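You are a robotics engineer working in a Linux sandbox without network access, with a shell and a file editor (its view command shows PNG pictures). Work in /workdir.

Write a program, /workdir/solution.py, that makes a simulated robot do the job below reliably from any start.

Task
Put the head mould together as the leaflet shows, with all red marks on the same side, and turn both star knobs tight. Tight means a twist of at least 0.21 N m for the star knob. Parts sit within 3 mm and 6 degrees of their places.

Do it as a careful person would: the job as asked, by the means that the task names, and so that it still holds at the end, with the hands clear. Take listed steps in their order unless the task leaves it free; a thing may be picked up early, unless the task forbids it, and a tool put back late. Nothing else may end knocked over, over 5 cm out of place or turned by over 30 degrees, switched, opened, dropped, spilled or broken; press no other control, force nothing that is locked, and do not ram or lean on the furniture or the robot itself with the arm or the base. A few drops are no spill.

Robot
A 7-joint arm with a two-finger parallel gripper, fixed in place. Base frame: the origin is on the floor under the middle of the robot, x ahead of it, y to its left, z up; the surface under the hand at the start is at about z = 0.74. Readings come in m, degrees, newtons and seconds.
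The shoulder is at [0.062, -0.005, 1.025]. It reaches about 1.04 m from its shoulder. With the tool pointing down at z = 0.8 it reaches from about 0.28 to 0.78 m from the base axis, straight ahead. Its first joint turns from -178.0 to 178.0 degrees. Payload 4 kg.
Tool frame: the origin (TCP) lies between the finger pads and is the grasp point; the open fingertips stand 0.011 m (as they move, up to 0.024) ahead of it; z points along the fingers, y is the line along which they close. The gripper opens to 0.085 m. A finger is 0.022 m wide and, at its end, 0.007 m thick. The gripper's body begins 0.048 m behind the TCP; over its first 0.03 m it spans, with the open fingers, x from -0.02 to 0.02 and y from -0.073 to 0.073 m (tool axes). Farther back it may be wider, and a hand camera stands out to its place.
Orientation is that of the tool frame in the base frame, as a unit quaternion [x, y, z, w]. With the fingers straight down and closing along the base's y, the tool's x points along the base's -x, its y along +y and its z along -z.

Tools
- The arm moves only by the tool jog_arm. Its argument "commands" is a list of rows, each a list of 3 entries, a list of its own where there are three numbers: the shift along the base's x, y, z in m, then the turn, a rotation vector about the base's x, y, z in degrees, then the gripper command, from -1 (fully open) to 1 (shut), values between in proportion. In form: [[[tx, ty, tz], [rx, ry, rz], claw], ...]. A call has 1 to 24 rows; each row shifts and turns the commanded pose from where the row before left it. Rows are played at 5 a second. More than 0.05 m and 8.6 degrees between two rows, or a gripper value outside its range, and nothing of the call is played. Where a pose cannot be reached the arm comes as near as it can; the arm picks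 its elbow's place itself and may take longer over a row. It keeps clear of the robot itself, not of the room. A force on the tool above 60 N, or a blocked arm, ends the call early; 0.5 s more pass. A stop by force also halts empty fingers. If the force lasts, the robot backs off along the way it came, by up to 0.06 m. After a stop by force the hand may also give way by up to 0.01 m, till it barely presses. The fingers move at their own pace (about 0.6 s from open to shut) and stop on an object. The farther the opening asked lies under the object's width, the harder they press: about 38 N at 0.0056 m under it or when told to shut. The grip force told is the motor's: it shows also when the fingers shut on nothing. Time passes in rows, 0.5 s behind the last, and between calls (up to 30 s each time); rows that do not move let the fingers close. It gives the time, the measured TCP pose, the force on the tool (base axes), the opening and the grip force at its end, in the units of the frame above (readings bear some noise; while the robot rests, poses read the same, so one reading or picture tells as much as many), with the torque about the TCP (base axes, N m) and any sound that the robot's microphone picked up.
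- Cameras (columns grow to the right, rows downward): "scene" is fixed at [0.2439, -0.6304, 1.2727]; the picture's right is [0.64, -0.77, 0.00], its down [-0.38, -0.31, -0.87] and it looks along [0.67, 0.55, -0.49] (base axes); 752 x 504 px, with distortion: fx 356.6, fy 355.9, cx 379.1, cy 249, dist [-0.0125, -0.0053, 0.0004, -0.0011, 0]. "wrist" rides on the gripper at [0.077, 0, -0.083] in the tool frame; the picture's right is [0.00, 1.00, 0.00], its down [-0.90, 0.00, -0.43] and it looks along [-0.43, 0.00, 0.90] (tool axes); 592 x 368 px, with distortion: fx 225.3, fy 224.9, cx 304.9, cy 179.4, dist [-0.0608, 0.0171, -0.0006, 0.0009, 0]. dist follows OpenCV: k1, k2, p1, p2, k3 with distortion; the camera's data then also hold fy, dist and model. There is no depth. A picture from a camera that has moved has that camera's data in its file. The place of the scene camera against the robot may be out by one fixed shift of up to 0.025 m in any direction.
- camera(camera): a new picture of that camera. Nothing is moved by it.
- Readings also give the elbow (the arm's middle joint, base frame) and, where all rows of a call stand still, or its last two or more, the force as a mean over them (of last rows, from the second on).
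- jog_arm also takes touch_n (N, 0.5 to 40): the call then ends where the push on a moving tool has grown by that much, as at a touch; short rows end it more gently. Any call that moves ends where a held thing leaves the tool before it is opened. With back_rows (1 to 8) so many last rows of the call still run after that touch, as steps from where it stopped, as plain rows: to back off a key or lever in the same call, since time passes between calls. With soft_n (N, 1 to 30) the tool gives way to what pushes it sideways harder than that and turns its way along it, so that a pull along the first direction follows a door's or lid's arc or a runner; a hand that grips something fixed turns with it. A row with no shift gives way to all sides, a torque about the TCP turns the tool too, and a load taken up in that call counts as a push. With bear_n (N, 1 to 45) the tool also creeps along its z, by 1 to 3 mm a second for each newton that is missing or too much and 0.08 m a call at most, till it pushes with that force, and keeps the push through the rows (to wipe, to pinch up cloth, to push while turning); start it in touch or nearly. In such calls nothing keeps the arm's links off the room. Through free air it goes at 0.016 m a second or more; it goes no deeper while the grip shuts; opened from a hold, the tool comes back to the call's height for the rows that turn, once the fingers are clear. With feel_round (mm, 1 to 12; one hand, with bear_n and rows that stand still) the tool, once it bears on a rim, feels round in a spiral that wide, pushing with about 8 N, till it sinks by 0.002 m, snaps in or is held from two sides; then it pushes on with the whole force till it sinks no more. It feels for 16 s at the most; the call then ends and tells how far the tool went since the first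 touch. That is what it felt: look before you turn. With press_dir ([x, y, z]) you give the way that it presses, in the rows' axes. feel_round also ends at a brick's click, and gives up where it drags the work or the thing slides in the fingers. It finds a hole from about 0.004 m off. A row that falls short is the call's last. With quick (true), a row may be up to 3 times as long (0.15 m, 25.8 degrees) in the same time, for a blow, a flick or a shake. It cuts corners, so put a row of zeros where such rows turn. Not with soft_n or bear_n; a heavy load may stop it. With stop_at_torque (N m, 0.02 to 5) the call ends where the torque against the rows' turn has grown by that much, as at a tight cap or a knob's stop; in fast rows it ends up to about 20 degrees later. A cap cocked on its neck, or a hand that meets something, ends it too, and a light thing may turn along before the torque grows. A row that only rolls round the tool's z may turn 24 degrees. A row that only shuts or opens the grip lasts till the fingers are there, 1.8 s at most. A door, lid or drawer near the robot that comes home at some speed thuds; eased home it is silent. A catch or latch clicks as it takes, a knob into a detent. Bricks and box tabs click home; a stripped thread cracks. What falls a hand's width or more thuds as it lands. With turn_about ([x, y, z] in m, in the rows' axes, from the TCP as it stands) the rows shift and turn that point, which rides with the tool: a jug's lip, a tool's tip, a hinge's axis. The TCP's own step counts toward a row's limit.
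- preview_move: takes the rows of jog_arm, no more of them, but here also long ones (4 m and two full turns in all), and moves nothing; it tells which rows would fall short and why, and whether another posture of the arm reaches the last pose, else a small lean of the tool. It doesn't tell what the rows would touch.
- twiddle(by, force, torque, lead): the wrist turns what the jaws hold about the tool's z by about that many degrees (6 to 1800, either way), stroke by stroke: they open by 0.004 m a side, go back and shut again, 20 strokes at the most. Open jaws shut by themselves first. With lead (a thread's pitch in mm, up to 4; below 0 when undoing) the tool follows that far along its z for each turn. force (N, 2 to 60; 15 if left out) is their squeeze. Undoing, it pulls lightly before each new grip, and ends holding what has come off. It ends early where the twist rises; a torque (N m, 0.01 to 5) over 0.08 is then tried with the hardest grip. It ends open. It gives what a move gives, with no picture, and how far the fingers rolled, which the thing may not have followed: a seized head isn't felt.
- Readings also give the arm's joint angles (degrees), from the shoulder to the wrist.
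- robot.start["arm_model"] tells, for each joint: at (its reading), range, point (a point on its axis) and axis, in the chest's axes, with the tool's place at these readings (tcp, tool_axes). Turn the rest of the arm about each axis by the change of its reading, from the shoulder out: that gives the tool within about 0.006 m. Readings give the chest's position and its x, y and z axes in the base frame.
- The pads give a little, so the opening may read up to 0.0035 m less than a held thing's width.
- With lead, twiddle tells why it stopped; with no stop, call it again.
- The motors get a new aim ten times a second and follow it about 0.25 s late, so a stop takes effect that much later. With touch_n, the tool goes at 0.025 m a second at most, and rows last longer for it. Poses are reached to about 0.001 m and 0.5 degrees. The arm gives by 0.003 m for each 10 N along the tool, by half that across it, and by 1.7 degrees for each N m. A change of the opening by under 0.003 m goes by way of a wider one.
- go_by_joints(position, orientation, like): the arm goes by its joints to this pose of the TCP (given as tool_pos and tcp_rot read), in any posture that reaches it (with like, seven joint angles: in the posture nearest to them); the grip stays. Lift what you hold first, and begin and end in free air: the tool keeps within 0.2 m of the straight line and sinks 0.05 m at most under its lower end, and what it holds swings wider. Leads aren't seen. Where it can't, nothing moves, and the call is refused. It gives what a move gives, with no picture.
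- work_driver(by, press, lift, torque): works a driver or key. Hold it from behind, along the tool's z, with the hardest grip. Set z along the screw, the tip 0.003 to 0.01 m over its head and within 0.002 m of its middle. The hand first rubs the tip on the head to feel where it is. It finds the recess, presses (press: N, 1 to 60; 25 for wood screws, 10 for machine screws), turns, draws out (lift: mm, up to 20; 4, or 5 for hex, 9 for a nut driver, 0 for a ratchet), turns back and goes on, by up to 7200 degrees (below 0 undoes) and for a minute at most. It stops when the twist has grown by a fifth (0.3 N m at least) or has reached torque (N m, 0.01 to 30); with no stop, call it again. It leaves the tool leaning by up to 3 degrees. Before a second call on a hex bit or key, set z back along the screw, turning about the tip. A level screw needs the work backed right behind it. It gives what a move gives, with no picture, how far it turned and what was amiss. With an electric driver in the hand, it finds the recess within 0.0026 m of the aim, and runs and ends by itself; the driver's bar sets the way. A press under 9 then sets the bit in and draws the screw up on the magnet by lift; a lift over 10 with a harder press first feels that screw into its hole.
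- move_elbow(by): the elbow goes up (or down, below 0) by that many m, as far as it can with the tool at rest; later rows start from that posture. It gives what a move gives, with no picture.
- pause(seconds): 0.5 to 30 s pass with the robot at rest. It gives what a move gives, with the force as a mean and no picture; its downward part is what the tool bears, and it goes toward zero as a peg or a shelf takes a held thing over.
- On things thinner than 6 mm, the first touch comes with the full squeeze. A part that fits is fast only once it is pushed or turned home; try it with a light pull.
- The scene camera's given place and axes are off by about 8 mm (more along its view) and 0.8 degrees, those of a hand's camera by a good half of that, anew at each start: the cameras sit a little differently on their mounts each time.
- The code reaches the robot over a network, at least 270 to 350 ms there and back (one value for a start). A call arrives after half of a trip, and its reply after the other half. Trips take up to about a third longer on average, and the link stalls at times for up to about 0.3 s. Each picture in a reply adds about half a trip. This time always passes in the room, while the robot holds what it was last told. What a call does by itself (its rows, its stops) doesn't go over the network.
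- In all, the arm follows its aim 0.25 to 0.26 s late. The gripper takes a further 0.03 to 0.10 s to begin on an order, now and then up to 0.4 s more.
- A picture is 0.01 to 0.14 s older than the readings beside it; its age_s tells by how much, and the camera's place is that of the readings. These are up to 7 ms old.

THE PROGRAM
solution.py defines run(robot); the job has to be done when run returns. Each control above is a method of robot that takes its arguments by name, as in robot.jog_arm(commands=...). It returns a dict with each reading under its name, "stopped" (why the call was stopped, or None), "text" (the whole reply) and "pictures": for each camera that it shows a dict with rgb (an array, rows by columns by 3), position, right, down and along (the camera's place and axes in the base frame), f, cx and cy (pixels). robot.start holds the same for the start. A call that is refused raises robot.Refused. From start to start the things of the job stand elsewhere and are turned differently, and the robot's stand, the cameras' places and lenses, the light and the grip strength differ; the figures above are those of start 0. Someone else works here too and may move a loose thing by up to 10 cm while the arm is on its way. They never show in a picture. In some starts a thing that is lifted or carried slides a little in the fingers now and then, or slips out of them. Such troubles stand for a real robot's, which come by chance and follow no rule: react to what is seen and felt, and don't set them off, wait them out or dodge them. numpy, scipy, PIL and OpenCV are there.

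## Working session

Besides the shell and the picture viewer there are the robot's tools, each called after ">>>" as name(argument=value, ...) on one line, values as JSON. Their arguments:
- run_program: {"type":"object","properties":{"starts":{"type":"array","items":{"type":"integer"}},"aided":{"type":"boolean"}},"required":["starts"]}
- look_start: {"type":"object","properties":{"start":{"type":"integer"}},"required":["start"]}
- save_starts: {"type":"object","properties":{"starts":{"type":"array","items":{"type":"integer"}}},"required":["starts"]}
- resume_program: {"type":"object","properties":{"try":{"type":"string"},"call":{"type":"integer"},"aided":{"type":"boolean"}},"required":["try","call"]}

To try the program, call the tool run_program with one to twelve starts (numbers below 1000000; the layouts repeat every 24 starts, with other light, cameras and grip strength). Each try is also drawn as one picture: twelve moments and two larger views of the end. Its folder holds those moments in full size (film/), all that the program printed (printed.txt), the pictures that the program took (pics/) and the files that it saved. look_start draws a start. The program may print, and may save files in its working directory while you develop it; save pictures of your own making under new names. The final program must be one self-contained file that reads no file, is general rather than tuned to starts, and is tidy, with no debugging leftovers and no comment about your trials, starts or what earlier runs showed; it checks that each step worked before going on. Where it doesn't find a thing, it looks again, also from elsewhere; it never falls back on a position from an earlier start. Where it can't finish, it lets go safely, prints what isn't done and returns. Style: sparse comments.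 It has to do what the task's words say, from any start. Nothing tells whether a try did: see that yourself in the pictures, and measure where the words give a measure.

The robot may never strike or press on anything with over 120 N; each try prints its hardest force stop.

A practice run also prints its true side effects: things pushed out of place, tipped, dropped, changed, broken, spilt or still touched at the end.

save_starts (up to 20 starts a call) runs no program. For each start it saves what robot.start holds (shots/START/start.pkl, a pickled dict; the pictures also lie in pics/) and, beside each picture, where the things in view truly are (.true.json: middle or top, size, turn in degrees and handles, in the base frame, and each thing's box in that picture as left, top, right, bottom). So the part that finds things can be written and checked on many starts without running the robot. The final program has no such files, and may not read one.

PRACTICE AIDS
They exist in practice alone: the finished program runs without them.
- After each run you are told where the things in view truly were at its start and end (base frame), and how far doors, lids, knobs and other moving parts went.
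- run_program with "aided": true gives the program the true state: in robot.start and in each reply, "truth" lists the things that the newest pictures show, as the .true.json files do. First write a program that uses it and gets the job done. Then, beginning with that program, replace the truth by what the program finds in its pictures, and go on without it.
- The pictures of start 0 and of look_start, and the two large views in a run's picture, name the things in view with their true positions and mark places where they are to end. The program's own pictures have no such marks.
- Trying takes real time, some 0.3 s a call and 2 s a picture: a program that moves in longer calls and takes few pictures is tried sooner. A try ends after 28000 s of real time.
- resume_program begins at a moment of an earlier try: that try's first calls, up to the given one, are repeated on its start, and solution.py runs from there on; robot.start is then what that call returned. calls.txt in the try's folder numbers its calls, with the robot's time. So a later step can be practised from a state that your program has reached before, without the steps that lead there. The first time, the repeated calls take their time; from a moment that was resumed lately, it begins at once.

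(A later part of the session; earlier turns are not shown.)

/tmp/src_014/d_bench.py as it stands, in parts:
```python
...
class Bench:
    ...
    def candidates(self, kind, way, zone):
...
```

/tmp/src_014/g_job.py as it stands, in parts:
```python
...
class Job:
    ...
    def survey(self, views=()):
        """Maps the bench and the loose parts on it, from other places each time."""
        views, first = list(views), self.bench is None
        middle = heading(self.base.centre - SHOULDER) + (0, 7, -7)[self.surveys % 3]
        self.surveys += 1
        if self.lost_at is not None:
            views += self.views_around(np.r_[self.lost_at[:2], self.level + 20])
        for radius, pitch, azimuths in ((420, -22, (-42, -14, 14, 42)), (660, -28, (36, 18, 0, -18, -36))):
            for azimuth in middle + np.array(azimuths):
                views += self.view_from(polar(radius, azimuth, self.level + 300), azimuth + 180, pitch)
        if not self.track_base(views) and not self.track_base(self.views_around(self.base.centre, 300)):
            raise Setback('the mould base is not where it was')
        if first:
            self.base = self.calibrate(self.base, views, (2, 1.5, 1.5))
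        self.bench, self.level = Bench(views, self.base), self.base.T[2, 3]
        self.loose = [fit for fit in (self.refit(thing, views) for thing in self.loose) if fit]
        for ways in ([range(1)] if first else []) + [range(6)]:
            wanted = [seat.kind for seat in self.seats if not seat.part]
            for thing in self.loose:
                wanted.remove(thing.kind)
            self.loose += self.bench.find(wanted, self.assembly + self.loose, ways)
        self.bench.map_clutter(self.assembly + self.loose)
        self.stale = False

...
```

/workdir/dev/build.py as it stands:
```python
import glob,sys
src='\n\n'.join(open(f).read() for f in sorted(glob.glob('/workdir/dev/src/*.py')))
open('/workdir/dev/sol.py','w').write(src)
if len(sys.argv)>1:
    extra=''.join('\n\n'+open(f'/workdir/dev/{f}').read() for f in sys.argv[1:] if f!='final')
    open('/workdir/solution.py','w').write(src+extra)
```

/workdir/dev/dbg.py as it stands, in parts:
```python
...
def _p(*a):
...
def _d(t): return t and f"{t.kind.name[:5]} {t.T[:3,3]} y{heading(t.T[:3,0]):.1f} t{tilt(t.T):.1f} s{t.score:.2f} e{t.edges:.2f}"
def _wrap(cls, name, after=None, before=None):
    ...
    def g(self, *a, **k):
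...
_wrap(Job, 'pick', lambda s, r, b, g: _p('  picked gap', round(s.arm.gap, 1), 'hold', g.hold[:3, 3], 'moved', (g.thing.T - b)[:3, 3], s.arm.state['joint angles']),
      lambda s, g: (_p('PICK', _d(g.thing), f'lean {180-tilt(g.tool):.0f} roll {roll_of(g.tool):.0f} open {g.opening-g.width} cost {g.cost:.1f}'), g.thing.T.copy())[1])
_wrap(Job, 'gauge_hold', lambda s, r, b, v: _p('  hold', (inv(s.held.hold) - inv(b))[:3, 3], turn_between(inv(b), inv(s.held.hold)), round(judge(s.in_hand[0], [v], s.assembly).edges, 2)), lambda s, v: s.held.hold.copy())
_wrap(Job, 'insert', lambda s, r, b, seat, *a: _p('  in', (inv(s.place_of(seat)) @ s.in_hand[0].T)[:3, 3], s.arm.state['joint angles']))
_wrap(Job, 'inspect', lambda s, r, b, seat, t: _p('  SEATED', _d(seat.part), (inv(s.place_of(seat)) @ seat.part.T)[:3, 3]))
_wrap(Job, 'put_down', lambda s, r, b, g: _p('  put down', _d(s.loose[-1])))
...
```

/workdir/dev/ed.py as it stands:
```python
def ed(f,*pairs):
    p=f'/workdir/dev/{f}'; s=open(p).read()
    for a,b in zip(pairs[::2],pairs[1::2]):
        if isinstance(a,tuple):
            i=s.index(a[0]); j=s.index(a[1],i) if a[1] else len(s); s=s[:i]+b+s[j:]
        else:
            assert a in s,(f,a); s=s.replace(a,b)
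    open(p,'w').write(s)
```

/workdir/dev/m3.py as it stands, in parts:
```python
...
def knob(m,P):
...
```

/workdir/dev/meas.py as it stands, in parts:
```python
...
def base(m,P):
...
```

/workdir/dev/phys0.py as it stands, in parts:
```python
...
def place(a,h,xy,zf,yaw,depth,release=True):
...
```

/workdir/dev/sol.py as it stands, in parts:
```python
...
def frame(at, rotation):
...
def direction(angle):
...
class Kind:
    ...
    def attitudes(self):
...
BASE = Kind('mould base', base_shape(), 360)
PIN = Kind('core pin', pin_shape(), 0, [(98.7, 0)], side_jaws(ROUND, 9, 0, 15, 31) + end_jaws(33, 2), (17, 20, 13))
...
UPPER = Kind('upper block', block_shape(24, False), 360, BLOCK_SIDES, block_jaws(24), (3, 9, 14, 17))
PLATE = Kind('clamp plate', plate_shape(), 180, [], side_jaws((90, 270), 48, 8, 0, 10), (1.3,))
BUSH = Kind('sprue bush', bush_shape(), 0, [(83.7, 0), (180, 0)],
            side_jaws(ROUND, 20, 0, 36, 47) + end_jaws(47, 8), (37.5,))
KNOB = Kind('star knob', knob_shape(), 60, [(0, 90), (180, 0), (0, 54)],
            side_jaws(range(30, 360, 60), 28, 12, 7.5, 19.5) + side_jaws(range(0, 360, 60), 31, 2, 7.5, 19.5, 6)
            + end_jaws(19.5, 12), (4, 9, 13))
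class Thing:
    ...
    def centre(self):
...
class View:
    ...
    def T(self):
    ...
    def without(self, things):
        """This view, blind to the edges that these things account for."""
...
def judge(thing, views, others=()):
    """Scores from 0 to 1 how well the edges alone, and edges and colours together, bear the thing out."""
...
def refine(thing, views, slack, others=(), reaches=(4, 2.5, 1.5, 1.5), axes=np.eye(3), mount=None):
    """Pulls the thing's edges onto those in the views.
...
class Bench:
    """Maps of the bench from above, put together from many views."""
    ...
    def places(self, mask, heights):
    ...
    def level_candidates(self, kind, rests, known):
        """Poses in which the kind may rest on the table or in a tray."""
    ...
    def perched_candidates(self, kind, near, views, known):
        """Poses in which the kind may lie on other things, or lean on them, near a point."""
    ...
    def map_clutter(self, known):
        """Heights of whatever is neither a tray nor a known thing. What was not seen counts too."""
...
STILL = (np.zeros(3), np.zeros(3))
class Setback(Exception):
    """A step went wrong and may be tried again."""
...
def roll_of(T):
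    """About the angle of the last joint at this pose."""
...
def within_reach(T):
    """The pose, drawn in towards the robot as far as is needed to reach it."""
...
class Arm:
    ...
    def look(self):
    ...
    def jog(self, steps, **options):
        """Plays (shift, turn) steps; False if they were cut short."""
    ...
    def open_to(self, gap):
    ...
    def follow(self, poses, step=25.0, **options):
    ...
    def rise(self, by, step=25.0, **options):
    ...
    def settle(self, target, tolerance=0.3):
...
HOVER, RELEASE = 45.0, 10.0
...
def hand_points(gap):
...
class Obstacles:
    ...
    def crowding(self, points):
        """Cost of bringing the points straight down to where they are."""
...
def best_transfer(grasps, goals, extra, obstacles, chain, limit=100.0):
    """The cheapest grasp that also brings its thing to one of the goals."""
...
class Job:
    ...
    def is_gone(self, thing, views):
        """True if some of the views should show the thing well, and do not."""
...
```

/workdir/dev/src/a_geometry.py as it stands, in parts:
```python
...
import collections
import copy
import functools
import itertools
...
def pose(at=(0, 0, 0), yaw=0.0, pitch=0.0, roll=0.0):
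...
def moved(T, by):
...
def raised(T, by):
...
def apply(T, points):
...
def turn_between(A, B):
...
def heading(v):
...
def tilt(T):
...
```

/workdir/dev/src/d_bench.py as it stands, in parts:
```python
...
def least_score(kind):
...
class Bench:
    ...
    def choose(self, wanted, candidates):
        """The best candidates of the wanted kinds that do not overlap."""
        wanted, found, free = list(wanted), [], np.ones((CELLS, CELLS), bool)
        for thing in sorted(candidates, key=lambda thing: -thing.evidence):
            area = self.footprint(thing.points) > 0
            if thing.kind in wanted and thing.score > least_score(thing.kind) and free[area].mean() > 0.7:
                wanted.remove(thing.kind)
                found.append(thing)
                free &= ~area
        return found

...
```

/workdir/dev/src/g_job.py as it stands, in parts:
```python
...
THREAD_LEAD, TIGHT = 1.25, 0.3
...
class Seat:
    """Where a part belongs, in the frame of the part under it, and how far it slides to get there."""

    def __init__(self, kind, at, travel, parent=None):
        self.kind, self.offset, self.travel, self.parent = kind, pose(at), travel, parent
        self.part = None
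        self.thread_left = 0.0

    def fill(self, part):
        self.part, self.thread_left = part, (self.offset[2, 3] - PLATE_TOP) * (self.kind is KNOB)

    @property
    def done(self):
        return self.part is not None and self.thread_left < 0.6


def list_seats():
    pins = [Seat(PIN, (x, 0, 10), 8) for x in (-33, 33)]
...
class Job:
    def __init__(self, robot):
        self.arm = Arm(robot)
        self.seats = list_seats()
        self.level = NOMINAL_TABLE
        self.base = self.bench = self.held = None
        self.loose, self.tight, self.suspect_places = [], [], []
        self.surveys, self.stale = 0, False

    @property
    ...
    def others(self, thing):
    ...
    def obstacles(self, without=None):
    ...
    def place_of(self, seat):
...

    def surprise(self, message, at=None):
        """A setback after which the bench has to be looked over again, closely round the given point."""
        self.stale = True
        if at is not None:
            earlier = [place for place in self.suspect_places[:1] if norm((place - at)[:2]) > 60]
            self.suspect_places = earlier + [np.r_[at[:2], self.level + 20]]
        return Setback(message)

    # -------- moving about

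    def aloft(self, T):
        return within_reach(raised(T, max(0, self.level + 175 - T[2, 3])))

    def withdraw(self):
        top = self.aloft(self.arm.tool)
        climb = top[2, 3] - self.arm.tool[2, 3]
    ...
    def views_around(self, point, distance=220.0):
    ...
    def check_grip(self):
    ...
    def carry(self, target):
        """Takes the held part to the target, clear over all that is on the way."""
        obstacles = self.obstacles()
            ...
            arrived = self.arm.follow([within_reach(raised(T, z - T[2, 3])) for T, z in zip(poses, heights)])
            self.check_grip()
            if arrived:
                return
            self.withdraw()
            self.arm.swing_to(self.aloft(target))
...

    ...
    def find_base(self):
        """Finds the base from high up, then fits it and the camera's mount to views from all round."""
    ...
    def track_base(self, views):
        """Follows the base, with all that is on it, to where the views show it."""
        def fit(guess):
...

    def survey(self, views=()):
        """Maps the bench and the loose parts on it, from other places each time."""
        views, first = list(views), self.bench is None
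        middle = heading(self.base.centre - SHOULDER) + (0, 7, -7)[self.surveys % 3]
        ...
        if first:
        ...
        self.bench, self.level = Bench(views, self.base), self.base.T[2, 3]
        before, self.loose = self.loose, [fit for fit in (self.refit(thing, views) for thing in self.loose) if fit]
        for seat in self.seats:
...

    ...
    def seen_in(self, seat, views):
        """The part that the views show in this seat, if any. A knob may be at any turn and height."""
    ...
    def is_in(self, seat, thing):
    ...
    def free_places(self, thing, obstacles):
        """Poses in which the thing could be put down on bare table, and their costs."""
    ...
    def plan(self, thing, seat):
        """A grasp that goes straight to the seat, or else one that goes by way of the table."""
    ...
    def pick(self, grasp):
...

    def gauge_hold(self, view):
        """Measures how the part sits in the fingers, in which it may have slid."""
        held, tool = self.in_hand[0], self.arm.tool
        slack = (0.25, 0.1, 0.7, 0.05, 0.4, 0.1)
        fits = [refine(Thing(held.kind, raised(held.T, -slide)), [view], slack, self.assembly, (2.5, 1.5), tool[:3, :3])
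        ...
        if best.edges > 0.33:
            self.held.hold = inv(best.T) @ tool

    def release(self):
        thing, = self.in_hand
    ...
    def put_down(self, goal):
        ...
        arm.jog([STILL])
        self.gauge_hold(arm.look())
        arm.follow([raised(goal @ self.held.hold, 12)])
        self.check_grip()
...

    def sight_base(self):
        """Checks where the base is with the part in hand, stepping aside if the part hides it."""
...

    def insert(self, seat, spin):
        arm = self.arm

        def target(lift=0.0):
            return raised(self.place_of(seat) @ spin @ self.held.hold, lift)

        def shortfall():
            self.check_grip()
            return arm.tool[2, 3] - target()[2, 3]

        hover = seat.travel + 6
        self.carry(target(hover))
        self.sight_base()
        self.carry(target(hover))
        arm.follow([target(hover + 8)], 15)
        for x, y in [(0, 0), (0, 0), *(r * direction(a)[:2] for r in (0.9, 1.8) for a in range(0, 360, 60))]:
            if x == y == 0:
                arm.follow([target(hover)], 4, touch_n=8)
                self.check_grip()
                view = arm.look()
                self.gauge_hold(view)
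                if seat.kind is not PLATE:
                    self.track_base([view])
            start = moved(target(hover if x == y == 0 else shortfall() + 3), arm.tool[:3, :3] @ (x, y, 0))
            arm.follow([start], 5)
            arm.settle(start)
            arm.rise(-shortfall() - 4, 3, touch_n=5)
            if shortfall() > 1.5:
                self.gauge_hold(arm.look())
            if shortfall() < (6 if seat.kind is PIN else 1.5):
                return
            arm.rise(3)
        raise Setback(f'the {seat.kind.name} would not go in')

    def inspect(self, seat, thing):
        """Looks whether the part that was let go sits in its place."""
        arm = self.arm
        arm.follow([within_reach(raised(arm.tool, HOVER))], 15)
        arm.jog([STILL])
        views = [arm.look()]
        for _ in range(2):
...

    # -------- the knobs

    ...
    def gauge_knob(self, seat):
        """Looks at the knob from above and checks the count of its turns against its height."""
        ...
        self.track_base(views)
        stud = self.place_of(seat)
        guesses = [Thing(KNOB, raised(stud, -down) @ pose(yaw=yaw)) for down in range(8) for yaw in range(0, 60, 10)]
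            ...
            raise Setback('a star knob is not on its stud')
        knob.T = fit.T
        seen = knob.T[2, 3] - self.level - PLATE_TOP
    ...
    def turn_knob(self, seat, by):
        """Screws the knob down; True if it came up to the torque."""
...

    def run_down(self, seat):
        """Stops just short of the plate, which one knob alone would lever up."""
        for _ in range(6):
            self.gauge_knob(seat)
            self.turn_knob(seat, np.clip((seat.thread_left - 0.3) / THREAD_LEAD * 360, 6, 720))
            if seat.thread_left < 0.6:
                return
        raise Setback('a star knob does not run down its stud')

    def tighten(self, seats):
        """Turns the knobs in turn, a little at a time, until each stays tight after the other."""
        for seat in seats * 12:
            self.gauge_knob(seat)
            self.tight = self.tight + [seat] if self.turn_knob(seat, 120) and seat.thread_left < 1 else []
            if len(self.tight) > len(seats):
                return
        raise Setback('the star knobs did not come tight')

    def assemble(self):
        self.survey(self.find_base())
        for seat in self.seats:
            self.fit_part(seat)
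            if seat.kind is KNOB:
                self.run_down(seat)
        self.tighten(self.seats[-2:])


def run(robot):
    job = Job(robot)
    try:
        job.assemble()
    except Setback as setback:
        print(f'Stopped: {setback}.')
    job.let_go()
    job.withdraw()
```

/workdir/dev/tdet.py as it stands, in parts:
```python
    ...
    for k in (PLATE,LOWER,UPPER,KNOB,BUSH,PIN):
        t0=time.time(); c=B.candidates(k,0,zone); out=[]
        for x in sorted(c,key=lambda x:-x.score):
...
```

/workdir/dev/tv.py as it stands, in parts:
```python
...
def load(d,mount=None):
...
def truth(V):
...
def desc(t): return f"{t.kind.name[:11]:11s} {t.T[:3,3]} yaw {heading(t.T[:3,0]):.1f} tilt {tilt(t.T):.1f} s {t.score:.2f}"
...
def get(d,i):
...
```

```bash
cd /workdir/dev; cat > /tmp/e3.py <<'EOF'
from ed import ed
ed('src/a_geometry.py','import copy\n','import contextlib\nimport copy\n')
ed('src/g_job.py',
"        self.loose, self.tight, self.suspect_places = [], [], []\n        self.surveys, self.stale = 0, False\n",
"        self.loose, self.suspect_places = [], []\n        self.knob_seats, self.torque_stops = itertools.cycle(self.seats[-2:]), 0\n        self.surveys, self.stale = 0, True\n",
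"    @property\n    def in_hand(self):",'''    @property
    def finished(self):
        return self.next_seat is None and self.torque_stops >= 3

    @property
    def in_hand(self):''',
"    def survey(self, views=()):","    def survey(self):",
"views, first = list(views), self.bench is None","first = self.bench is None\n        views = self.find_base() if first else []",
"before, self.loose = self.loose, [fit","self.loose = [fit",
"        self.stale = True\n        raise Setback('the mould base is not where it was')","        raise self.surprise('the mould base is not where it was')",
("    def insert(self","    # -------- the knobs"),'''    def insert(self, seat, spin):
        """Lowers the part into its seat by touch. If it catches, looks again and feels round the aim."""
        arm, hover = self.arm, seat.travel + 6

        def target(lift=0.0):
            return raised(self.place_of(seat) @ spin @ self.held.hold, lift)

        def shortfall():
            self.check_grip()
            return arm.tool[2, 3] - target()[2, 3]

        self.carry(target(hover))
        self.sight_base()
        self.carry(target(hover))
        arm.follow([target(hover + 8)], 15)
        for offsets in (FEELING_ROUND[:1], FEELING_ROUND):
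            arm.follow([target(hover)], 4, touch_n=8)
            view = self.gauge_hold()
            if seat.kind is not PLATE:
                self.track_base([view])
            for offset in offsets:
                start = moved(target(shortfall()), offset)
                arm.follow([start], 5)
                arm.settle(start)
                arm.rise(-shortfall() - 4, 3, touch_n=5)
                if shortfall() > 1.5:
                    self.gauge_hold()
                if shortfall() < (6 if seat.kind is PIN else 1.5):
                    return
                arm.rise(3)
        raise Setback(f'the {seat.kind.name} would not go in')

    def inspect(self, seat):
        """Looks whether the part that was let go sits in its place."""
        arm, middle = self.arm, apply(self.place_of(seat), seat.kind.centre)
        arm.follow([within_reach(raised(arm.tool, HOVER))], 15)
        arm.jog([STILL])
        for closer in (False, True):
            views = self.views_around(middle, 200) if closer else [arm.look()]
            seat.fill(Thing(seat.kind, self.place_of(seat)))
            self.track_base(views)
            seat.fill(self.seen_in(seat, views))
            if seat.part:
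                height = self.place_of(seat)[2, 3]
                seat.part.T = pose((*seat.part.centre[:2], height), heading(seat.part.T[:3, 0]))
                seat.part = refine(seat.part, views, (1, 1, 0.01, 0.01, 0.01, 3), self.others(seat.part))
                self.suspect_places = []
                return
        raise self.surprise(f'the {seat.kind.name} does not sit in its place', middle)

    def set_down_here(self):
        self.arm.rise(self.level - self.arm.tool[2, 3], 4, touch_n=4)
        self.suspect(self.release().centre)

    def let_go(self):
        """Puts a held part down on free table."""
        if self.held:
            obstacles, self.held.cost = self.obstacles(), 0
            goals, costs = self.free_places(self.in_hand[0], obstacles)
            if goals and best_transfer([self.held], goals, costs, obstacles, self.arm.chain):
                self.put_down(goals[self.held.goal])
            else:
                self.set_down_here()

    def fit_part(self, seat):
        """Brings a part into the seat, or a step nearer to it. One that has fallen goes first."""
        def order(plan):
            grasp, spin, _ = plan
            return tilt(grasp.thing.T) < 4 and grasp.thing.T[2, 3] < self.level + 6, spin is None, grasp.cost

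        things = [thing for thing in self.loose if thing.kind is seat.kind]
        for thing in things:
            if self.is_in(seat, thing):
                self.loose.remove(thing)
                seat.fill(Thing(thing.kind, self.place_of(seat)))
                return
        plans = list(filter(None, [self.plan(thing, seat) for thing in things]))
        if not plans:
            raise self.surprise(f'no {seat.kind.name} was found that the hand can take')
        grasp, spin, stopover = min(plans, key=order)
        self.pick(grasp)
        if spin is None:
            self.put_down(stopover)
        else:
            self.insert(seat, spin)
            self.release()
            self.inspect(seat)

''',
("    def surprise(self","    # -------- moving about"),'''    def suspect(self, point):
        """Has the bench looked over again, and closely round this point."""
        earlier = [place for place in self.suspect_places[:1] if norm((place - point)[:2]) > 60]
        self.stale, self.suspect_places = True, earlier + [np.r_[point[:2], self.level + 20]]

    def surprise(self, message, point=None):
        self.stale = True
        if point is not None:
            self.suspect(point)
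        return Setback(message)

''',
'''    def gauge_hold(self, view):
        """Measures how the part sits in the fingers, in which it may have slid."""
        held, tool = self.in_hand[0], self.arm.tool
''','''    def gauge_hold(self):
        """Looks how the part sits in the fingers, in which it may have slid. Returns the view."""
        self.check_grip()
        view, held, tool = self.arm.look(), self.in_hand[0], self.arm.tool
''',
"            self.held.hold = inv(best.T) @ tool\n","            self.held.hold = inv(best.T) @ tool\n        return view\n",
"        self.gauge_hold(arm.look())\n        arm.follow([raised(goal","        self.gauge_hold()\n        arm.follow([raised(goal",
'''            self.check_grip()
            view = arm.look()
            self.gauge_hold(view)
            if self.track_base([view]):''','''            if self.track_base([self.gauge_hold()]):''',
("        stud = self.place_of(seat)","        knob.T = fit.T"),'''        fit = self.seen_in(seat, views)
        if not fit:
            raise self.surprise('a star knob is not on its stud', knob.centre)
''',
("    def run_down(self",None),'''    def run_down(self, seat):
        """Stops just short of the plate, which one knob alone would lever up."""
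        self.gauge_knob(seat)
        self.turn_knob(seat, np.clip((seat.thread_left - 0.3) / THREAD_LEAD * 360, 6, 720))
        self.torque_stops = 0

    def tighten(self, seat):
        """The knobs take turns, a little at a time, until each stays tight after the other."""
        self.gauge_knob(seat)
        tight = self.turn_knob(seat, 120) and seat.thread_left < 1
        self.torque_stops = self.torque_stops + 1 if tight else 0

    # -------- the whole

    def step(self):
        self.let_go()
        if self.stale:
            self.survey()
        seat = self.next_seat
        if seat is None:
            self.tighten(next(self.knob_seats))
        elif seat.part:
            self.run_down(seat)
        else:
            self.fit_part(seat)

    def assemble(self):
        effort = collections.Counter()
        while not self.finished and effort[self.next_seat] < 30:
            effort[self.next_seat] += 1
            try:
                self.step()
            except (Setback, self.arm.robot.Refused) as setback:
                print(f'Setback: {setback}.')
                effort[self.next_seat] += 3
                self.torque_stops = 0

    def stand_clear(self):
        with contextlib.suppress(Setback):
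            self.let_go()
        if self.held:
            self.set_down_here()
        with contextlib.suppress(Setback):
            self.withdraw()

    def report(self):
        missing = ''.join(f'{seat.kind.name} not fitted, ' for seat in self.seats if not seat.part)
        print('The mould is together and tight.' if self.finished else f'Not done: {missing}star knobs not tight.')


def run(robot):
    job = Job(robot)
    try:
        job.assemble()
    finally:
        job.stand_clear()
        job.report()
''')
ed('dbg.py',
("_wrap(Job, 'gauge_hold'","_wrap(Job, 'insert'"),"""_wrap(Job, 'gauge_hold', lambda s, v, b: _p('  hold', (inv(s.held.hold) - inv(b))[:3, 3], turn_between(inv(b), inv(s.held.hold)), round(judge(s.in_hand[0], [v], s.assembly).edges, 2)), lambda s: s.held.hold.copy())
_wrap(Bench, 'choose', lambda s, r, b, w, c: len(w) < 6 and c and _p('  choose', *['\\n            ' + _d(t) + f' ev{t.evidence:.0f}' for t in sorted(c, key=lambda t: -t.evidence)[:4]]))
""",
"lambda s, r, b, seat, t: _p('  SEATED'","lambda s, r, b, seat: _p('  SEATED'",
"f'lean {180-tilt(g.tool):.0f}","f'w{g.width} lean {180-tilt(g.tool):.0f}")
open('noknob.py','w').write('''def _rd(s, seat): seat.thread_left = 0
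def _ti(s, seat): s.torque_stops = 3
Job.run_down, Job.tighten = _rd, _ti
''')
ed('tdet.py',"c=B.candidates(k,0,zone)","c=list(B.level_candidates(k,k.rests[:1],[b]))")
EOF
./py /tmp/e3.py; time ./py tdet.py
```

```text
== 2
clamp 2.9s OK 0.85/340 cla 0.34/75 cla 0.30/53 cla 0.30/51 -- 0.29/46
lower 1.8s OK 0.69/208 OK 0.69/189 upp 0.37/69 upp 0.35/57 low 0.10/-40
upper 1.7s low 0.67/126 low 0.67/118 OK 0.67/121 OK 0.59/98 upp 0.22/5
star  1.5s OK 0.57/74 OK 0.55/64 -- 0.17/-7 -- 0.16/-7 -- 0.13/-14
sprue 0.4s OK 0.55/58
core  1.3s OK 0.60/64 OK 0.49/37 low 0.25/7 -- 0.22/4 -- 0.21/2
== 3
clamp 3.5s OK 0.79/301 cla 0.29/48 cla 0.28/40 cla 0.25/23 -- 0.24/23
lower 2.6s OK 0.68/199 OK 0.62/185 upp 0.38/64 upp 0.32/52 low 0.15/-22
upper 2.9s OK 0.65/105 OK 0.61/110 low 0.58/101 low 0.47/77 low 0.20/-1
star  1.1s OK 0.44/40 OK 0.43/50 -- 0.22/2 -- 0.16/-7 -- 0.11/-20
sprue 0.3s OK 0.51/62
core  1.1s OK 0.65/77 OK 0.40/28 low 0.22/3 -- 0.20/1 -- 0.19/-2
== 5
clamp 3.0s OK 0.84/336 cla 0.35/79 cla 0.35/81 cla 0.28/40 cla 0.26/34
lower 2.5s OK 0.61/174 OK 0.56/141 upp 0.38/72 upp 0.37/72 low 0.18/-7
upper 2.5s OK 0.69/131 OK 0.68/132 low 0.60/105 low 0.49/72 low 0.23/7
star  1.4s OK 0.50/65 OK 0.50/52 -- 0.15/-9 -- 0.12/-13 -- 0.11/-16
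sprue 0.3s OK 0.56/70
core  1.2s OK 0.55/65 OK 0.48/49 -- 0.20/1 low 0.19/-1 -- 0.17/-6
== 7
clamp 2.3s OK 0.81/250 cla 0.31/46 cla 0.31/45 cla 0.27/30 cla 0.25/21
lower 1.8s OK 0.63/187 OK 0.61/137 upp 0.37/61 upp 0.35/62 upp 0.15/-25
upper 2.5s OK 0.68/106 OK 0.60/106 low 0.55/78 low 0.54/93 upp 0.19/-4
star  1.2s OK 0.44/55 OK 0.43/44 -- 0.14/-10 -- 0.11/-16
sprue 0.3s OK 0.58/65
core  1.3s OK 0.59/57 OK 0.58/61 low 0.23/6 low 0.23/4 -- 0.18/-4
== 10
clamp 3.9s OK 0.84/326 cla 0.32/64 cla 0.30/51 cla 0.30/51 -- 0.28/38
lower 2.6s OK 0.69/244 OK 0.65/149 upp 0.43/128 upp 0.38/72 low 0.16/-13
upper 2.6s OK 0.71/180 OK 0.67/121 low 0.66/146 low 0.63/95 upp 0.25/13
star  1.6s OK 0.51/64 OK 0.51/62 -- 0.17/-6 -- 0.15/-8 -- 0.14/-13
sprue 0.3s OK 0.59/54
core  1.4s OK 0.61/66 OK 0.57/53 -- 0.21/1 -- 0.20/0 -- 0.20/-0
== 11
clamp 3.0s OK 0.89/466 cla 0.33/89 cla 0.33/89 cla 0.31/73 cla 0.30/69
lower 1.8s OK 0.69/153 OK 0.66/253 upp 0.39/85 upp 0.36/59
upper 1.5s OK 0.70/141 OK 0.65/111 low 0.60/141 low 0.54/72 upp 0.20/-1
star  1.1s OK 0.49/60 OK 0.47/53 -- 0.15/-11 -- 0.12/-14 low 0.11/-20
sprue 0.3s OK 0.54/57
core  1.0s OK 0.61/71 OK 0.49/45 low 0.27/13 -- 0.17/-4 low 0.17/-5
== 12
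clamp 2.3s OK 0.81/315 cla 0.33/68 cla 0.31/55 cla 0.30/50 cla 0.29/46
lower 1.7s OK 0.66/164 OK 0.62/146 upp 0.40/84 upp 0.34/63 low 0.20/-0
upper 1.9s OK 0.68/134 OK 0.63/131 low 0.60/94 low 0.52/77 low 0.17/-9
star  0.9s OK 0.51/60 OK 0.41/45 -- 0.15/-10 -- 0.11/-19
sprue 0.2s OK 0.53/49
core  0.9s OK 0.57/68 OK 0.49/54 -- 0.22/3 -- 0.19/-1 -- 0.18/-3
== 19
clamp 3.1s OK 0.90/439 cla 0.36/96 -- 0.35/82 cla 0.35/92 cla 0.33/72
lower 1.9s OK 0.67/170 OK 0.65/219 upp 0.44/84 upp 0.42/96 -- 0.12/-38
upper 1.5s OK 0.76/162 OK 0.72/119 low 0.56/114 low 0.56/88 low 0.20/0
star  1.3s OK 0.52/59 OK 0.48/64 -- 0.17/-6 low 0.14/-13 -- 0.12/-15
sprue 0.2s OK 0.56/63
core  0.9s OK 0.59/72 OK 0.59/61 low 0.26/12 -- 0.21/2 low 0.20/-0
real	1m29.946s
user	1m42.958s
sys	0m0.700s
```

```bash
cd /workdir/dev; cat > tplan.py <<'EOF'
from tv import *
class R: start=pickle.load(open('/workdir/shots/0/start.pkl','rb'))
def setup(s):
    m,T=pickle.load(open(f'/tmp/cal{s}.pkl','rb')); V,mount=load(f'012_start{s}',m); tr=truth(V)
    j=Job(R); j.base=Thing(BASE,T); j.bench=B=Bench(V,j.base)
    j.loose=[t for t in tr if t.kind is not BASE]; B.map_clutter([j.base]+j.loose); return j
def chain(j,seat,things):
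    for step in range(5):
        t0=time.time(); plans=list(filter(None,[j.plan(t,seat) for t in things]))
        if not plans: print('   NO PLAN',desc(things[0])); return False
        g,spin,stop=min(plans, key=lambda plan: (plan[1] is None, plan[0].cost))
        goal=j.place_of(seat)@spin if stop is None else stop; ob=j.obstacles(g.thing)
        print(f"{'  '*(step>0)}{seat.kind.name[:5]} {g.thing.centre.round()} t{tilt(g.thing.T):.0f} w{g.width} lean {180-tilt(g.tool):.0f} roll {roll_of(g.tool):.0f}->{roll_of(goal@g.hold):.0f} open {g.opening-g.width:.0f} hold {g.hold[:3,3].round()} cost {g.cost:.1f} crowd {ob.crowding(apply(goal@g.hold,hand_points(g.width+RELEASE))):.1f}",'' if stop is None else f'VIA {stop[:3,3].round()} t{tilt(stop):.0f}',f'{time.time()-t0:.1f}s')
        j.loose.remove(g.thing)
        if stop is None: return True
        things=[Thing(seat.kind,stop)]; j.loose+=things
if __name__=='__main__':
    j=setup(int(sys.argv[1])); rng=np.random.default_rng(int(sys.argv[2]))
    for seat in j.seats:
        things=[t for t in j.loose if t.kind is seat.kind]
        if int(sys.argv[2]):
            t=things[0]; things=[t]; k=t.kind
            t.T=pose(t.T[:3,3],rng.uniform(0,360))@k.rests[rng.integers(1,len(k.rests))] if k is not PLATE else pose((780,29,740),90)
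        chain(j,seat,things); seat.part=Thing(seat.kind,j.place_of(seat))
EOF
./py tplan.py 2 0;  ./py tplan.py 2 1
```

```text
core  [617. -60. 756.] t0 w9 lean 0 roll 47->-3 open 18 hold [ 0.  0. 41.] cost 0.0 crowd 0.0  7.0s
core  [ 430. -231.  756.] t0 w9 lean 0 roll 107->-4 open 18 hold [-0.  0. 41.] cost 0.0 crowd 0.0  3.1s
lower [580. 247. 760.] t0 w46 lean 0 roll 57->-3 open 18 hold [ 0. -0. 32.] cost 0.0 crowd 0.0  1.3s
lower [580. 163. 760.] t0 w46 lean 0 roll 81->-4 open 18 hold [-0.  0. 32.] cost 0.0 crowd 0.0  0.6s
upper [384. 122. 752.] t0 w46 lean 0 roll -107->-3 open 18 hold [ 0.  0. 24.] cost 0.0 crowd 0.4  2.7s
upper [771. 173. 752.] t0 w46 lean 16 roll -6->-5 open 18 hold [ 3.  0. 27.] cost 1.4 crowd 0.0  1.4s
clamp [692. -42. 745.] t0 w48 lean 0 roll 97->-4 open 18 hold [ 0. -0. 22.] cost 0.0 crowd 0.0  0.1s
sprue [ 723. -316.  764.] t0 w20 lean 16 roll -3->-104 open 18 hold [-4. -1. 63.] cost 1.4 crowd 0.0  1.6s
star  [457. -69. 750.] t0 w28 lean 0 roll -107->27 open 18 hold [ 0.  0. 27.] cost 0.0 crowd 0.0  3.7s
star  [771.  94. 750.] t0 w28 lean 8 roll -142->23 open 18 hold [ 1. -2. 29.] cost 1.9 crowd 0.0  1.9s
core  [617. -60. 747.] t99 w9 lean 54 roll 20->-88 open 11 hold [-20.  -0.  31.] cost 10.9 crowd 0.0 VIA [613. -65. 740.] t0 1.2s
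  core  [613. -65. 756.] t0 w9 lean 0 roll -98->-3 open 18 hold [-0.  0. 41.] cost 0.0 crowd 0.0  2.4s
core  [ 430. -231.  747.] t99 w33 lean 0 roll -76->27 open 18 hold [-19.   0.  14.] cost 4.3 crowd 0.0 VIA [ 355. -241.  749.] t99 0.8s
  core  [ 357. -225.  747.] t99 w9 lean 40 roll 83->-109 open 18 hold [-22.  -0.  27.] cost 6.0 crowd 0.0 VIA [ 357. -225.  740.] t0 0.9s
  core  [ 357. -225.  756.] t0 w9 lean 0 roll 27->-4 open 18 hold [ 0.  0. 41.] cost 0.0 crowd 0.0  2.3s
lower [580. 247. 760.] t180 w52 lean 32 roll 100->-118 open 18 hold [0. 3. 4.] cost 4.5 crowd 0.0 VIA [411. 251. 763.] t90 1.1s
  lower [421. 239. 763.] t90 w52 lean 32 roll -63->-117 open 18 hold [ 0.  9. 23.] cost 7.0 crowd 0.0 VIA [421. 239. 740.] t0 0.8s
  lower [421. 239. 756.] t0 w46 lean 0 roll -173->-3 open 18 hold [ 0.  0. 32.] cost 1.9 crowd 0.0  0.4s
lower [580. 163. 760.] t180 w46 lean 32 roll 77->120 open 18 hold [-4. -0.  3.] cost 4.2 crowd 0.0 VIA [429. 225. 766.] t90 0.9s
  lower [421. 239. 766.] t90 w46 lean 32 roll 65->120 open 18 hold [-10.   0.  24.] cost 6.7 crowd 0.0 VIA [421. 239. 740.] t0 0.8s
  lower [421. 239. 756.] t0 w46 lean 0 roll -93->-4 open 18 hold [-0.  0. 32.] cost 0.0 crowd 0.0  0.4s
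upper [384. 122. 766.] t90 w46 lean 32 roll -33->-121 open 18 hold [16.  0. 23.] cost 7.4 crowd 0.0 VIA [421. 159. 740.] t0 1.2s
  upper [421. 159. 752.] t0 w46 lean 0 roll -84->-3 open 18 hold [-0.  0. 24.] cost 0.0 crowd 0.4  0.9s
upper [771. 173. 752.] t180 w46 lean 32 roll 122->89 open 18 hold [-5.  0. -1.] cost 4.2 crowd 0.0 VIA [419. 211. 766.] t90 1.2s
  upper [421. 223. 766.] t90 w46 lean 32 roll 35->86 open 18 hold [-10.   0.  23.] cost 6.7 crowd 0.0 VIA [405. 239. 740.] t0 1.0s
  upper [405. 239. 752.] t0 w46 lean 0 roll -135->-4 open 18 hold [ 0.  0. 24.] cost 0.3 crowd 0.4  0.7s
   NO PLAN clamp plate [780.  29. 740.] yaw 90.0 tilt 0.0 s 0.00
sprue [ 723. -316.  749.] t84 w20 lean 24 roll -127->14 open 18 hold [-16.   0.  51.] cost 2.8 crowd 0.0 VIA [677. -81. 740.] t0 2.1s
  sprue [677. -81. 763.] t0 w20 lean 0 roll 97->26 open 18 hold [ 0.  0. 61.] cost 0.0 crowd 0.0  1.0s
star  [771.  94. 754.] t90 w31 lean 47 roll -9->-103 open 18 hold [ 0. 20. 28.] cost 17.8 crowd 0.6 VIA [677. -65. 740.] t0 1.4s
  star  [677. -65. 750.] t0 w28 lean 0 roll -94->27 open 18 hold [ 0.  0. 27.] cost 0.0 crowd 0.0  1.4s
star  [457. -69. 753.] t54 w28 lean 25 roll 87->-75 open 18 hold [ 6. 14. 29.] cost 3.8 crowd 0.0 VIA [421. 143. 740.] t0 1.3s
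  star  [421. 143. 750.] t0 w28 lean 0 roll -102->26 open 18 hold [ 0.  0. 27.] cost 0.0 crowd 0.0  1.1s
```

```bash
cd /workdir/dev; python3 - <<'EOF'
import pickle
print([pickle.load(open(f'/workdir/shots/{s}/start.pkl','rb'))['pictures']['wrist']['f'] for s in range(24)])
EOF
cat > drops.py <<'EOF'
_carry, _step, _rd0, _ti0 = Job.carry, Job.step, Job.run_down, Job.tighten
_dropped, _tries = set(), collections.Counter()
def _carry2(s, target):
    seat = s.next_seat
    if seat in _dropped: return _carry(s, target)
    _dropped.add(seat); rng = s._rng; kind = s.held.thing.kind
    mode = rng.choice(['edge', 'top', 'rim', 'table'], p=[.35, .3, .15, .2]); here = s.in_hand[0].centre
    if mode == 'edge': at = apply(s.base.T, (rng.uniform(-80, 80), rng.choice([-1, 1]) * (42 + rng.uniform(-3, kind.size[1] / 2)), 0))
    elif mode == 'top': at = apply(s.base.T, (rng.uniform(-70, 70), rng.uniform(-35, 35), 0))
    elif mode == 'rim':
        P = s.bench.places(s.bench.relief > 14, s.bench.floor); P = P[norm(P[:, :2], axis=1) < 700]; at = P[norm(P - here + rng.normal(0, 40, 3), axis=1).argmin()] + rng.normal(0, 4, 3)
    else: at = here
    T = moved(s.arm.tool, (*(at - here)[:2], rng.uniform(45, 100)))
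    if mode == 'table':
        T = frame(T[:3, 3], Rotation.from_rotvec(direction(heading(here) - 90) * rng.uniform(15, 35), degrees=True) * Rotation.from_matrix(T[:3, :3]))
    _carry(s, within_reach(T)); _p('DROP', mode, _d(s.in_hand[0]))
    s.arm.open_to(85); s.arm.rise(40); s.arm.open_to(0); s.check_grip()
def _step2(s):
    seat = s.next_seat; _tries[seat] += 1
    if seat and _tries[seat] > 6 and not s.held:
        _p('GIVE UP', seat.kind.name); s.seats = [x for x in s.seats if x is not seat and x.parent is not seat]; s.loose = []; s.stale = True; s.suspect_places = []
        return
    _step(s)
def _rd(s, seat): seat.thread_left = 0
def _ti(s, seat): s.torque_stops = 3
_run2 = run
def run(robot):
    f = robot.start['pictures']['wrist']['f']
    if f not in _PLAIN:
        Job.carry, Job.step, Job.run_down, Job.tighten, Job._rng = _carry2, _step2, _rd, _ti, np.random.default_rng(int(f * 100))
    _run2(robot)
EOF
cat > plain.sh <<'EOF'
#!/bin/bash
# usage: plain.sh starts... ; builds drop harness with those starts plain
cd /workdir/dev
python3 - "$@" <<'EOP' > plainlist.py
import pickle,sys
print('_PLAIN =',[pickle.load(open(f'/workdir/shots/{s}/start.pkl','rb'))['pictures']['wrist']['f'] for s in sys.argv[1:]])
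EOP
python3 build.py dbg.py plainlist.py drops.py
EOF
chmod +x plain.sh; ./plain.sh 0 11; python3 -m pyflakes sol.py 2>&1 | head
cat > /tmp/t5.py <<'EOF'
from tv import *
class R: start=pickle.load(open('/workdir/shots/0/start.pkl','rb'))
d='014_start8'; V=[get(d,i) for i in range(66,79)]; v=get(d,79)
j=Job(R); j.base=v.base; j.level=j.base.T[2,3]; j.bench=B=Bench(V,j.base); j.loose=[t for t in v.loose if t.kind is not BUSH]
for s,p in zip(j.seats,v.seats): s.fill(p)
print([j.is_gone(p,V) for p in j.assembly])
known=j.assembly+j.loose; W=[x.without(known) for x in V[:4]]
for k in (BUSH,PIN,KNOB,UPPER,PLATE):
    t0=time.time(); c=sorted(B.level_candidates(k,k.rests,known),key=lambda t:-t.evidence); print(k.name,'level',round(time.time()-t0,1),*['\n   '+desc(t)+f' ev {t.evidence:.0f}' for t in c[:2]])
    t0=time.time(); c=sorted(B.perched_candidates(k,np.array([600,44,760.]),W,known),key=lambda t:-t.evidence); print(k.name,'perched',len(list(k.attitudes())),round(time.time()-t0,1),*['\n   '+desc(t)+f' ev {t.evidence:.0f}' for t in c[:3]])
print(j.seen_in(j.next_seat,W))
EOF
/usr/bin/time -v ./py /tmp/t5.py 2>&1 | grep -v "^\s[A-Z]" 
```

```text
[225.3, 225.3, 225.3, 225.3, 225.3, 225.3, 225.3, 225.3, 225.3, 225.3, 225.3, 225.3, 225.3, 225.3, 225.3, 225.3, 225.3, 225.3, 225.3, 225.3, 225.3, 225.3, 225.3, 225.3]
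python3.13: No module named pyflakes
bash: line 143: /usr/bin/time: No such file or directory
```

```bash
cd /workdir/dev; sed -i "s/\['pictures'\]\['wrist'\]\['f'\]/['pictures']['wrist']['position']/" drops.py plain.sh; sed -i "s/if f not in _PLAIN:/if not any(norm(np.subtract(f, p)) < 3e-4 for p in _PLAIN):/; s/int(f \* 100)/int(sum(np.abs(f)) * 1e4)/" drops.py; ./plain.sh 0 11 24 48; cat plainlist.py; ./plain.sh 0 11; echo "import resource; print(resource.getrusage(resource.RUSAGE_SELF).ru_maxrss/1024)" >> /tmp/t5.py; ./py /tmp/t5.py
```

```text
_PLAIN = [array([0.3128, 0.2447, 1.1615]), array([ 0.3478, -0.1756,  1.1531]), array([ 0.3742, -0.303 ,  1.1121]), array([0.2253, 0.3489, 1.0773])]
[False, False, False, False, False, False, False, np.False_]
sprue bush level 6.2 
   sprue bush  [710.78  45.48 745.85] yaw -23.6 tilt 83.1 s 0.46 ev 48 
   sprue bush  [721.03  40.7  745.42] yaw -30.4 tilt 84.4 s 0.17 ev -7
sprue bush perched 19 3.6 
   sprue bush  [710.92  45.51 745.67] yaw -22.1 tilt 82.7 s 0.46 ev 53 
   sprue bush  [723.56  27.84 788.65] yaw -70.7 tilt 160.1 s 0.13 ev -13 
   sprue bush  [740.76  33.3  743.55] yaw 158.7 tilt 77.1 s 0.12 ev -16
core pin level 19.9 
   core pin    [ 691.79 -225.79  749.14] yaw 89.5 tilt 99.0 s 0.30 ev 7 
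   core pin    [ 692.45 -136.84  748.82] yaw 88.9 tilt 98.7 s 0.26 ev 6
core pin perched 19 20.9 
   core pin    [510.82  16.75 812.87] yaw 120.2 tilt 83.9 s 0.16 ev -3 
   core pin    [533.57  17.52 775.52] yaw 7.9 tilt 107.2 s 0.16 ev -4 
   core pin    [532.25  27.34 772.81] yaw 18.4 tilt 105.6 s 0.14 ev -4
star knob level 14.2 
   star knob   [726.08 339.91 753.04] yaw -89.9 tilt 91.2 s 0.19 ev -3 
   star knob   [723.75 304.26 753.09] yaw -89.2 tilt 92.1 s 0.17 ev -5
star knob perched 59 12.1 
   star knob   [566.59  29.76 783.08] yaw -130.2 tilt 105.2 s 0.19 ev -2 
   star knob   [566.72  29.77 783.05] yaw -129.7 tilt 105.0 s 0.18 ev -3 
   star knob   [500.57   4.26 778.56] yaw 163.3 tilt 81.0 s 0.18 ev -3
upper block level 14.6 
   upper block [673.02 660.54 762.93] yaw -106.1 tilt 91.4 s 0.22 ev 5 
   upper block [673.98 642.73 762.46] yaw -74.3 tilt 89.0 s 0.21 ev 2
upper block perched 331 33.1 
   upper block [490.53  -5.46 794.03] yaw -157.0 tilt 93.8 s 0.13 ev -14 
   upper block [492.84  -3.35 791.66] yaw -167.6 tilt 91.5 s 0.12 ev -16 
   upper block [570.71  51.21 839.84] yaw -162.0 tilt 92.3 s 0.13 ev -18
clamp plate level 2.2
clamp plate perched 185 28.3 
   clamp plate [491.78  48.03 809.16] yaw -159.6 tilt 1.9 s 0.31 ev 8 
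   clamp plate [491.52  47.96 808.1 ] yaw 20.4 tilt 0.7 s 0.00 ev -0 
   clamp plate [491.13  47.92 807.76] yaw 20.3 tilt 0.7 s 0.00 ev -0
None
459.98828125
```

```bash
cd /workdir/dev; sed -i "s/\['position'\] for s/['position'].tolist() for s/" plain.sh; python3 - <<'EOF'
from ed import ed
ed('src/d_bench.py',"            if thing.kind in wanted and thing.score > least_score(thing.kind) and free[area].mean() > 0.7:",
"            convincing = thing.score > least_score(thing.kind) and thing.evidence > 12\n            if thing.kind in wanted and convincing and free[area].mean() > 0.7:")
EOF
./plain.sh 0 11; cat plainlist.py
```

```text
_PLAIN = [[0.3128, 0.2447, 1.1615], [0.3478, -0.1756, 1.1531]]
```

>>> run_program(starts=[0,11,16,21], aided=true)

```text
start 0: the program ran to its end; ended at 155 s after 68 calls; force stops 0; side effects: none; picture: runs/015_start0/film.png
truly, at the start (base frame, m): mould base middle [0.621, 0.038, 0.785], turned 84.0 degrees; core pin middle [0.669, -0.268, 0.76], turned -140.0 degrees; lower mould block middle [0.578, 0.321, 0.76], turned -95.0 degrees; upper mould block middle [0.674, 0.237, 0.756], turned 151.0 degrees; core pin middle [0.673, -0.203, 0.76], turned 71.0 degrees; lower mould block middle [0.582, 0.237, 0.76], turned -79.0 degrees; upper mould block middle [0.805, 0.195, 0.752], turned 19.0 degrees; clamp plate middle [0.78, 0.029, 0.745], turned -90.0 degrees; sprue bush middle [0.531, -0.115, 0.763], turned -88.0 degrees; star knob middle [0.528, 0.119, 0.75], turned 128.0 degrees; star knob middle [0.497, 0.033, 0.75], turned -21.0 degrees; block tray middle [0.62, 0.281, 0.748], turned -87.0 degrees
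truly, at the end (base frame, m): mould base middle [0.621, 0.038, 0.785], turned 84.0 degrees; core pin middle [0.669, -0.268, 0.76], turned -140.0 degrees; lower mould block middle [0.578, 0.321, 0.76], turned -95.0 degrees; upper mould block middle [0.674, 0.237, 0.756], turned 151.0 degrees; core pin middle [0.476, -0.058, 0.756], turned 72.0 degrees; lower mould block middle [0.582, 0.237, 0.76], turned -79.0 degrees; upper mould block middle [0.805, 0.195, 0.752], turned 19.0 degrees; clamp plate middle [0.78, 0.029, 0.745], turned -90.0 degrees; sprue bush middle [0.531, -0.115, 0.763], turned -88.0 degrees; star knob middle [0.528, 0.119, 0.75], turned 128.0 degrees; star knob middle [0.497, 0.033, 0.75], turned -21.0 degrees; pin tray middle [0.655, -0.197, 0.748], turned -94.0 degrees; drilled block middle [0.8, -0.11, 0.75], turned -90.0 degrees; block tray middle [0.62, 0.281, 0.748], turned -87.0 degrees
Not done: core pin not fitted, core pin not fitted, lower block not fitted, lower block not fitted, upper block not fitted, upper block not fitted, clamp plate not fitted, sprue bush not fitted, star knob not fitted, star knob not fitted, star knobs not tight.
CRASH

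start 11: the program ran to its end; ended at 145 s after 70 calls; force stops 0; side effects: none; picture: runs/015_start11/film.png
truly, at the start (base frame, m): mould base middle [0.383, -0.51, 0.785], turned 49.0 degrees; core pin middle [0.299, -0.819, 0.756], turned -139.0 degrees; lower mould block middle [0.637, -0.356, 0.76], turned -152.0 degrees; upper mould block middle [0.389, -0.259, 0.752], turned -83.0 degrees; core pin middle [0.123, -0.552, 0.756], turned 93.0 degrees; lower mould block middle [0.569, -0.406, 0.76], turned -136.0 degrees; upper mould block middle [0.516, -0.627, 0.752], turned 143.0 degrees; clamp plate middle [0.425, -0.607, 0.745], turned -135.0 degrees; sprue bush middle [0.256, -0.567, 0.763], turned 147.0 degrees; star knob middle [0.378, -0.369, 0.75], turned -17.0 degrees; star knob middle [0.046, -0.599, 0.75], turned -169.0 degrees
truly, at the end (base frame, m): mould base middle [0.383, -0.51, 0.785], turned 49.0 degrees; core pin middle [0.299, -0.819, 0.756], turned -139.0 degrees; lower mould block middle [0.637, -0.356, 0.76], turned -152.0 degrees; upper mould block middle [0.389, -0.259, 0.752], turned -83.0 degrees; core pin middle [0.287, -0.446, 0.756], turned 153.0 degrees; lower mould block middle [0.569, -0.406, 0.76], turned -136.0 degrees; upper mould block middle [0.516, -0.627, 0.752], turned 143.0 degrees; clamp plate middle [0.425, -0.607, 0.745], turned -135.0 degrees; sprue bush middle [0.256, -0.567, 0.763], turned 147.0 degrees; star knob middle [0.378, -0.369, 0.75], turned -17.0 degrees; star knob middle [0.046, -0.599, 0.75], turned -169.0 degrees; pin tray middle [0.219, -0.714, 0.748], turned -135.0 degrees; drilled block middle [0.382, -0.749, 0.75], turned -135.0 degrees; block tray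 middle [0.627, -0.413, 0.748], turned -144.0 degrees; leaflet middle [0.614, -0.756, 0.873], turned -135.0 degrees
Not done: core pin not fitted, core pin not fitted, lower block not fitted, lower block not fitted, upper block not fitted, upper block not fitted, clamp plate not fitted, sprue bush not fitted, star knob not fitted, star knob not fitted, star knobs not tight.
CRASH

start 16: the program ran to its end; ended at 597 s after 256 calls; force stops 0; side effects: none; picture: runs/015_start16/film.png
truly, at the start (base frame, m): mould base middle [0.584, 0.059, 0.785], turned -88.0 degrees; core pin middle [0.766, 0.004, 0.756], turned -90.0 degrees; lower mould block middle [0.612, 0.349, 0.76], turned -95.0 degrees; upper mould block middle [0.466, 0.246, 0.752], turned 100.0 degrees; core pin middle [0.618, -0.207, 0.76], turned 29.0 degrees; lower mould block middle [0.616, 0.265, 0.76], turned -79.0 degrees; upper mould block middle [0.705, 0.304, 0.756], turned 140.0 degrees; clamp plate middle [0.692, 0.054, 0.745], turned -90.0 degrees; sprue bush middle [0.498, 0.037, 0.763], turned 151.0 degrees; star knob middle [0.678, -0.24, 0.75], turned 8.0 degrees; star knob middle [0.488, -0.087, 0.75], turned 136.0 degrees; block tray middle [0.654, 0.309, 0.748], turned -87.0 degrees
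truly, at the end (base frame, m): mould base middle [0.584, 0.059, 0.785], turned -88.0 degrees; core pin middle [0.455, 0.108, 0.756], turned -31.0 degrees; lower mould block middle [0.612, 0.349, 0.76], turned -95.0 degrees; upper mould block middle [0.466, 0.246, 0.752], turned 100.0 degrees; core pin middle [0.581, 0.017, 0.763], turned -17.0 degrees; lower mould block middle [0.616, 0.265, 0.76], turned -79.0 degrees; upper mould block middle [0.705, 0.304, 0.756], turned 140.0 degrees; clamp plate middle [0.692, 0.054, 0.745], turned -90.0 degrees; sprue bush middle [0.498, 0.037, 0.763], turned 151.0 degrees; star knob middle [0.678, -0.24, 0.75], turned 8.0 degrees; star knob middle [0.488, -0.087, 0.75], turned 136.0 degrees; block tray middle [0.654, 0.309, 0.748], turned -87.0 degrees; drilled block middle [0.75, -0.11, 0.75], turned -90.0 degrees; pin tray middle [0.565, -0.244, 0.748], turned -75.0 degrees
Setback: the core pin slipped out of the fingers.
Setback: the core pin is not where it was.
Setback: the fingers did not close on the core pin.
Not done: core pin not fitted, core pin not fitted, lower block not fitted, lower block not fitted, upper block not fitted, upper block not fitted, clamp plate not fitted, sprue bush not fitted, star knob not fitted, star knob not fitted, star knobs not tight.
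CRASH

start 21: the program ran to its end; ended at 289 s after 131 calls; force stops 0; side effects: none; picture: runs/015_start21/film.png
truly, at the start (base frame, m): mould base middle [0.453, 0.079, 0.785], turned -168.0 degrees; core pin middle [0.721, -0.011, 0.756], turned -104.0 degrees; lower mould block middle [0.477, 0.364, 0.76], turned -87.0 degrees; upper mould block middle [0.572, 0.364, 0.756], turned 171.0 degrees; core pin middle [0.527, -0.03, 0.756], turned 110.0 degrees; lower mould block middle [0.493, 0.282, 0.76], turned -71.0 degrees; upper mould block middle [0.666, 0.317, 0.752], turned 64.0 degrees; clamp plate middle [0.701, 0.11, 0.745], turned -86.0 degrees; sprue bush middle [0.641, 0.078, 0.763], turned -33.0 degrees; star knob middle [0.509, -0.247, 0.754], turned -161.0 degrees; star knob middle [0.728, -0.208, 0.75], turned 24.0 degrees; pin tray middle [0.539, -0.234, 0.748], turned -98.0 degrees
truly, at the end (base frame, m): mould base middle [0.453, 0.079, 0.785], turned -168.0 degrees; core pin middle [0.721, -0.011, 0.756], turned -104.0 degrees; lower mould block middle [0.477, 0.364, 0.76], turned -87.0 degrees; upper mould block middle [0.572, 0.364, 0.756], turned 171.0 degrees; core pin middle [0.469, -0.03, 0.756], turned 98.0 degrees; lower mould block middle [0.493, 0.282, 0.76], turned -71.0 degrees; upper mould block middle [0.666, 0.317, 0.752], turned 64.0 degrees; clamp plate middle [0.701, 0.11, 0.745], turned -86.0 degrees; sprue bush middle [0.641, 0.078, 0.763], turned -33.0 degrees; star knob middle [0.509, -0.247, 0.754], turned -161.0 degrees; star knob middle [0.728, -0.208, 0.75], turned 24.0 degrees; pin tray middle [0.539, -0.234, 0.748], turned -98.0 degrees; drilled block middle [0.75,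 -0.11, 0.75], turned -90.0 degrees; block tray middle [0.524, 0.331, 0.748], turned -79.0 degrees; leaflet middle [0.904, 0.058, 0.873], turned -87.0 degrees
Setback: the core pin slipped out of the fingers.
Not done: core pin not fitted, core pin not fitted, lower block not fitted, lower block not fitted, upper block not fitted, upper block not fitted, clamp plate not fitted, sprue bush not fitted, star knob not fitted, star knob not fitted, star knobs not tight.
CRASH
```

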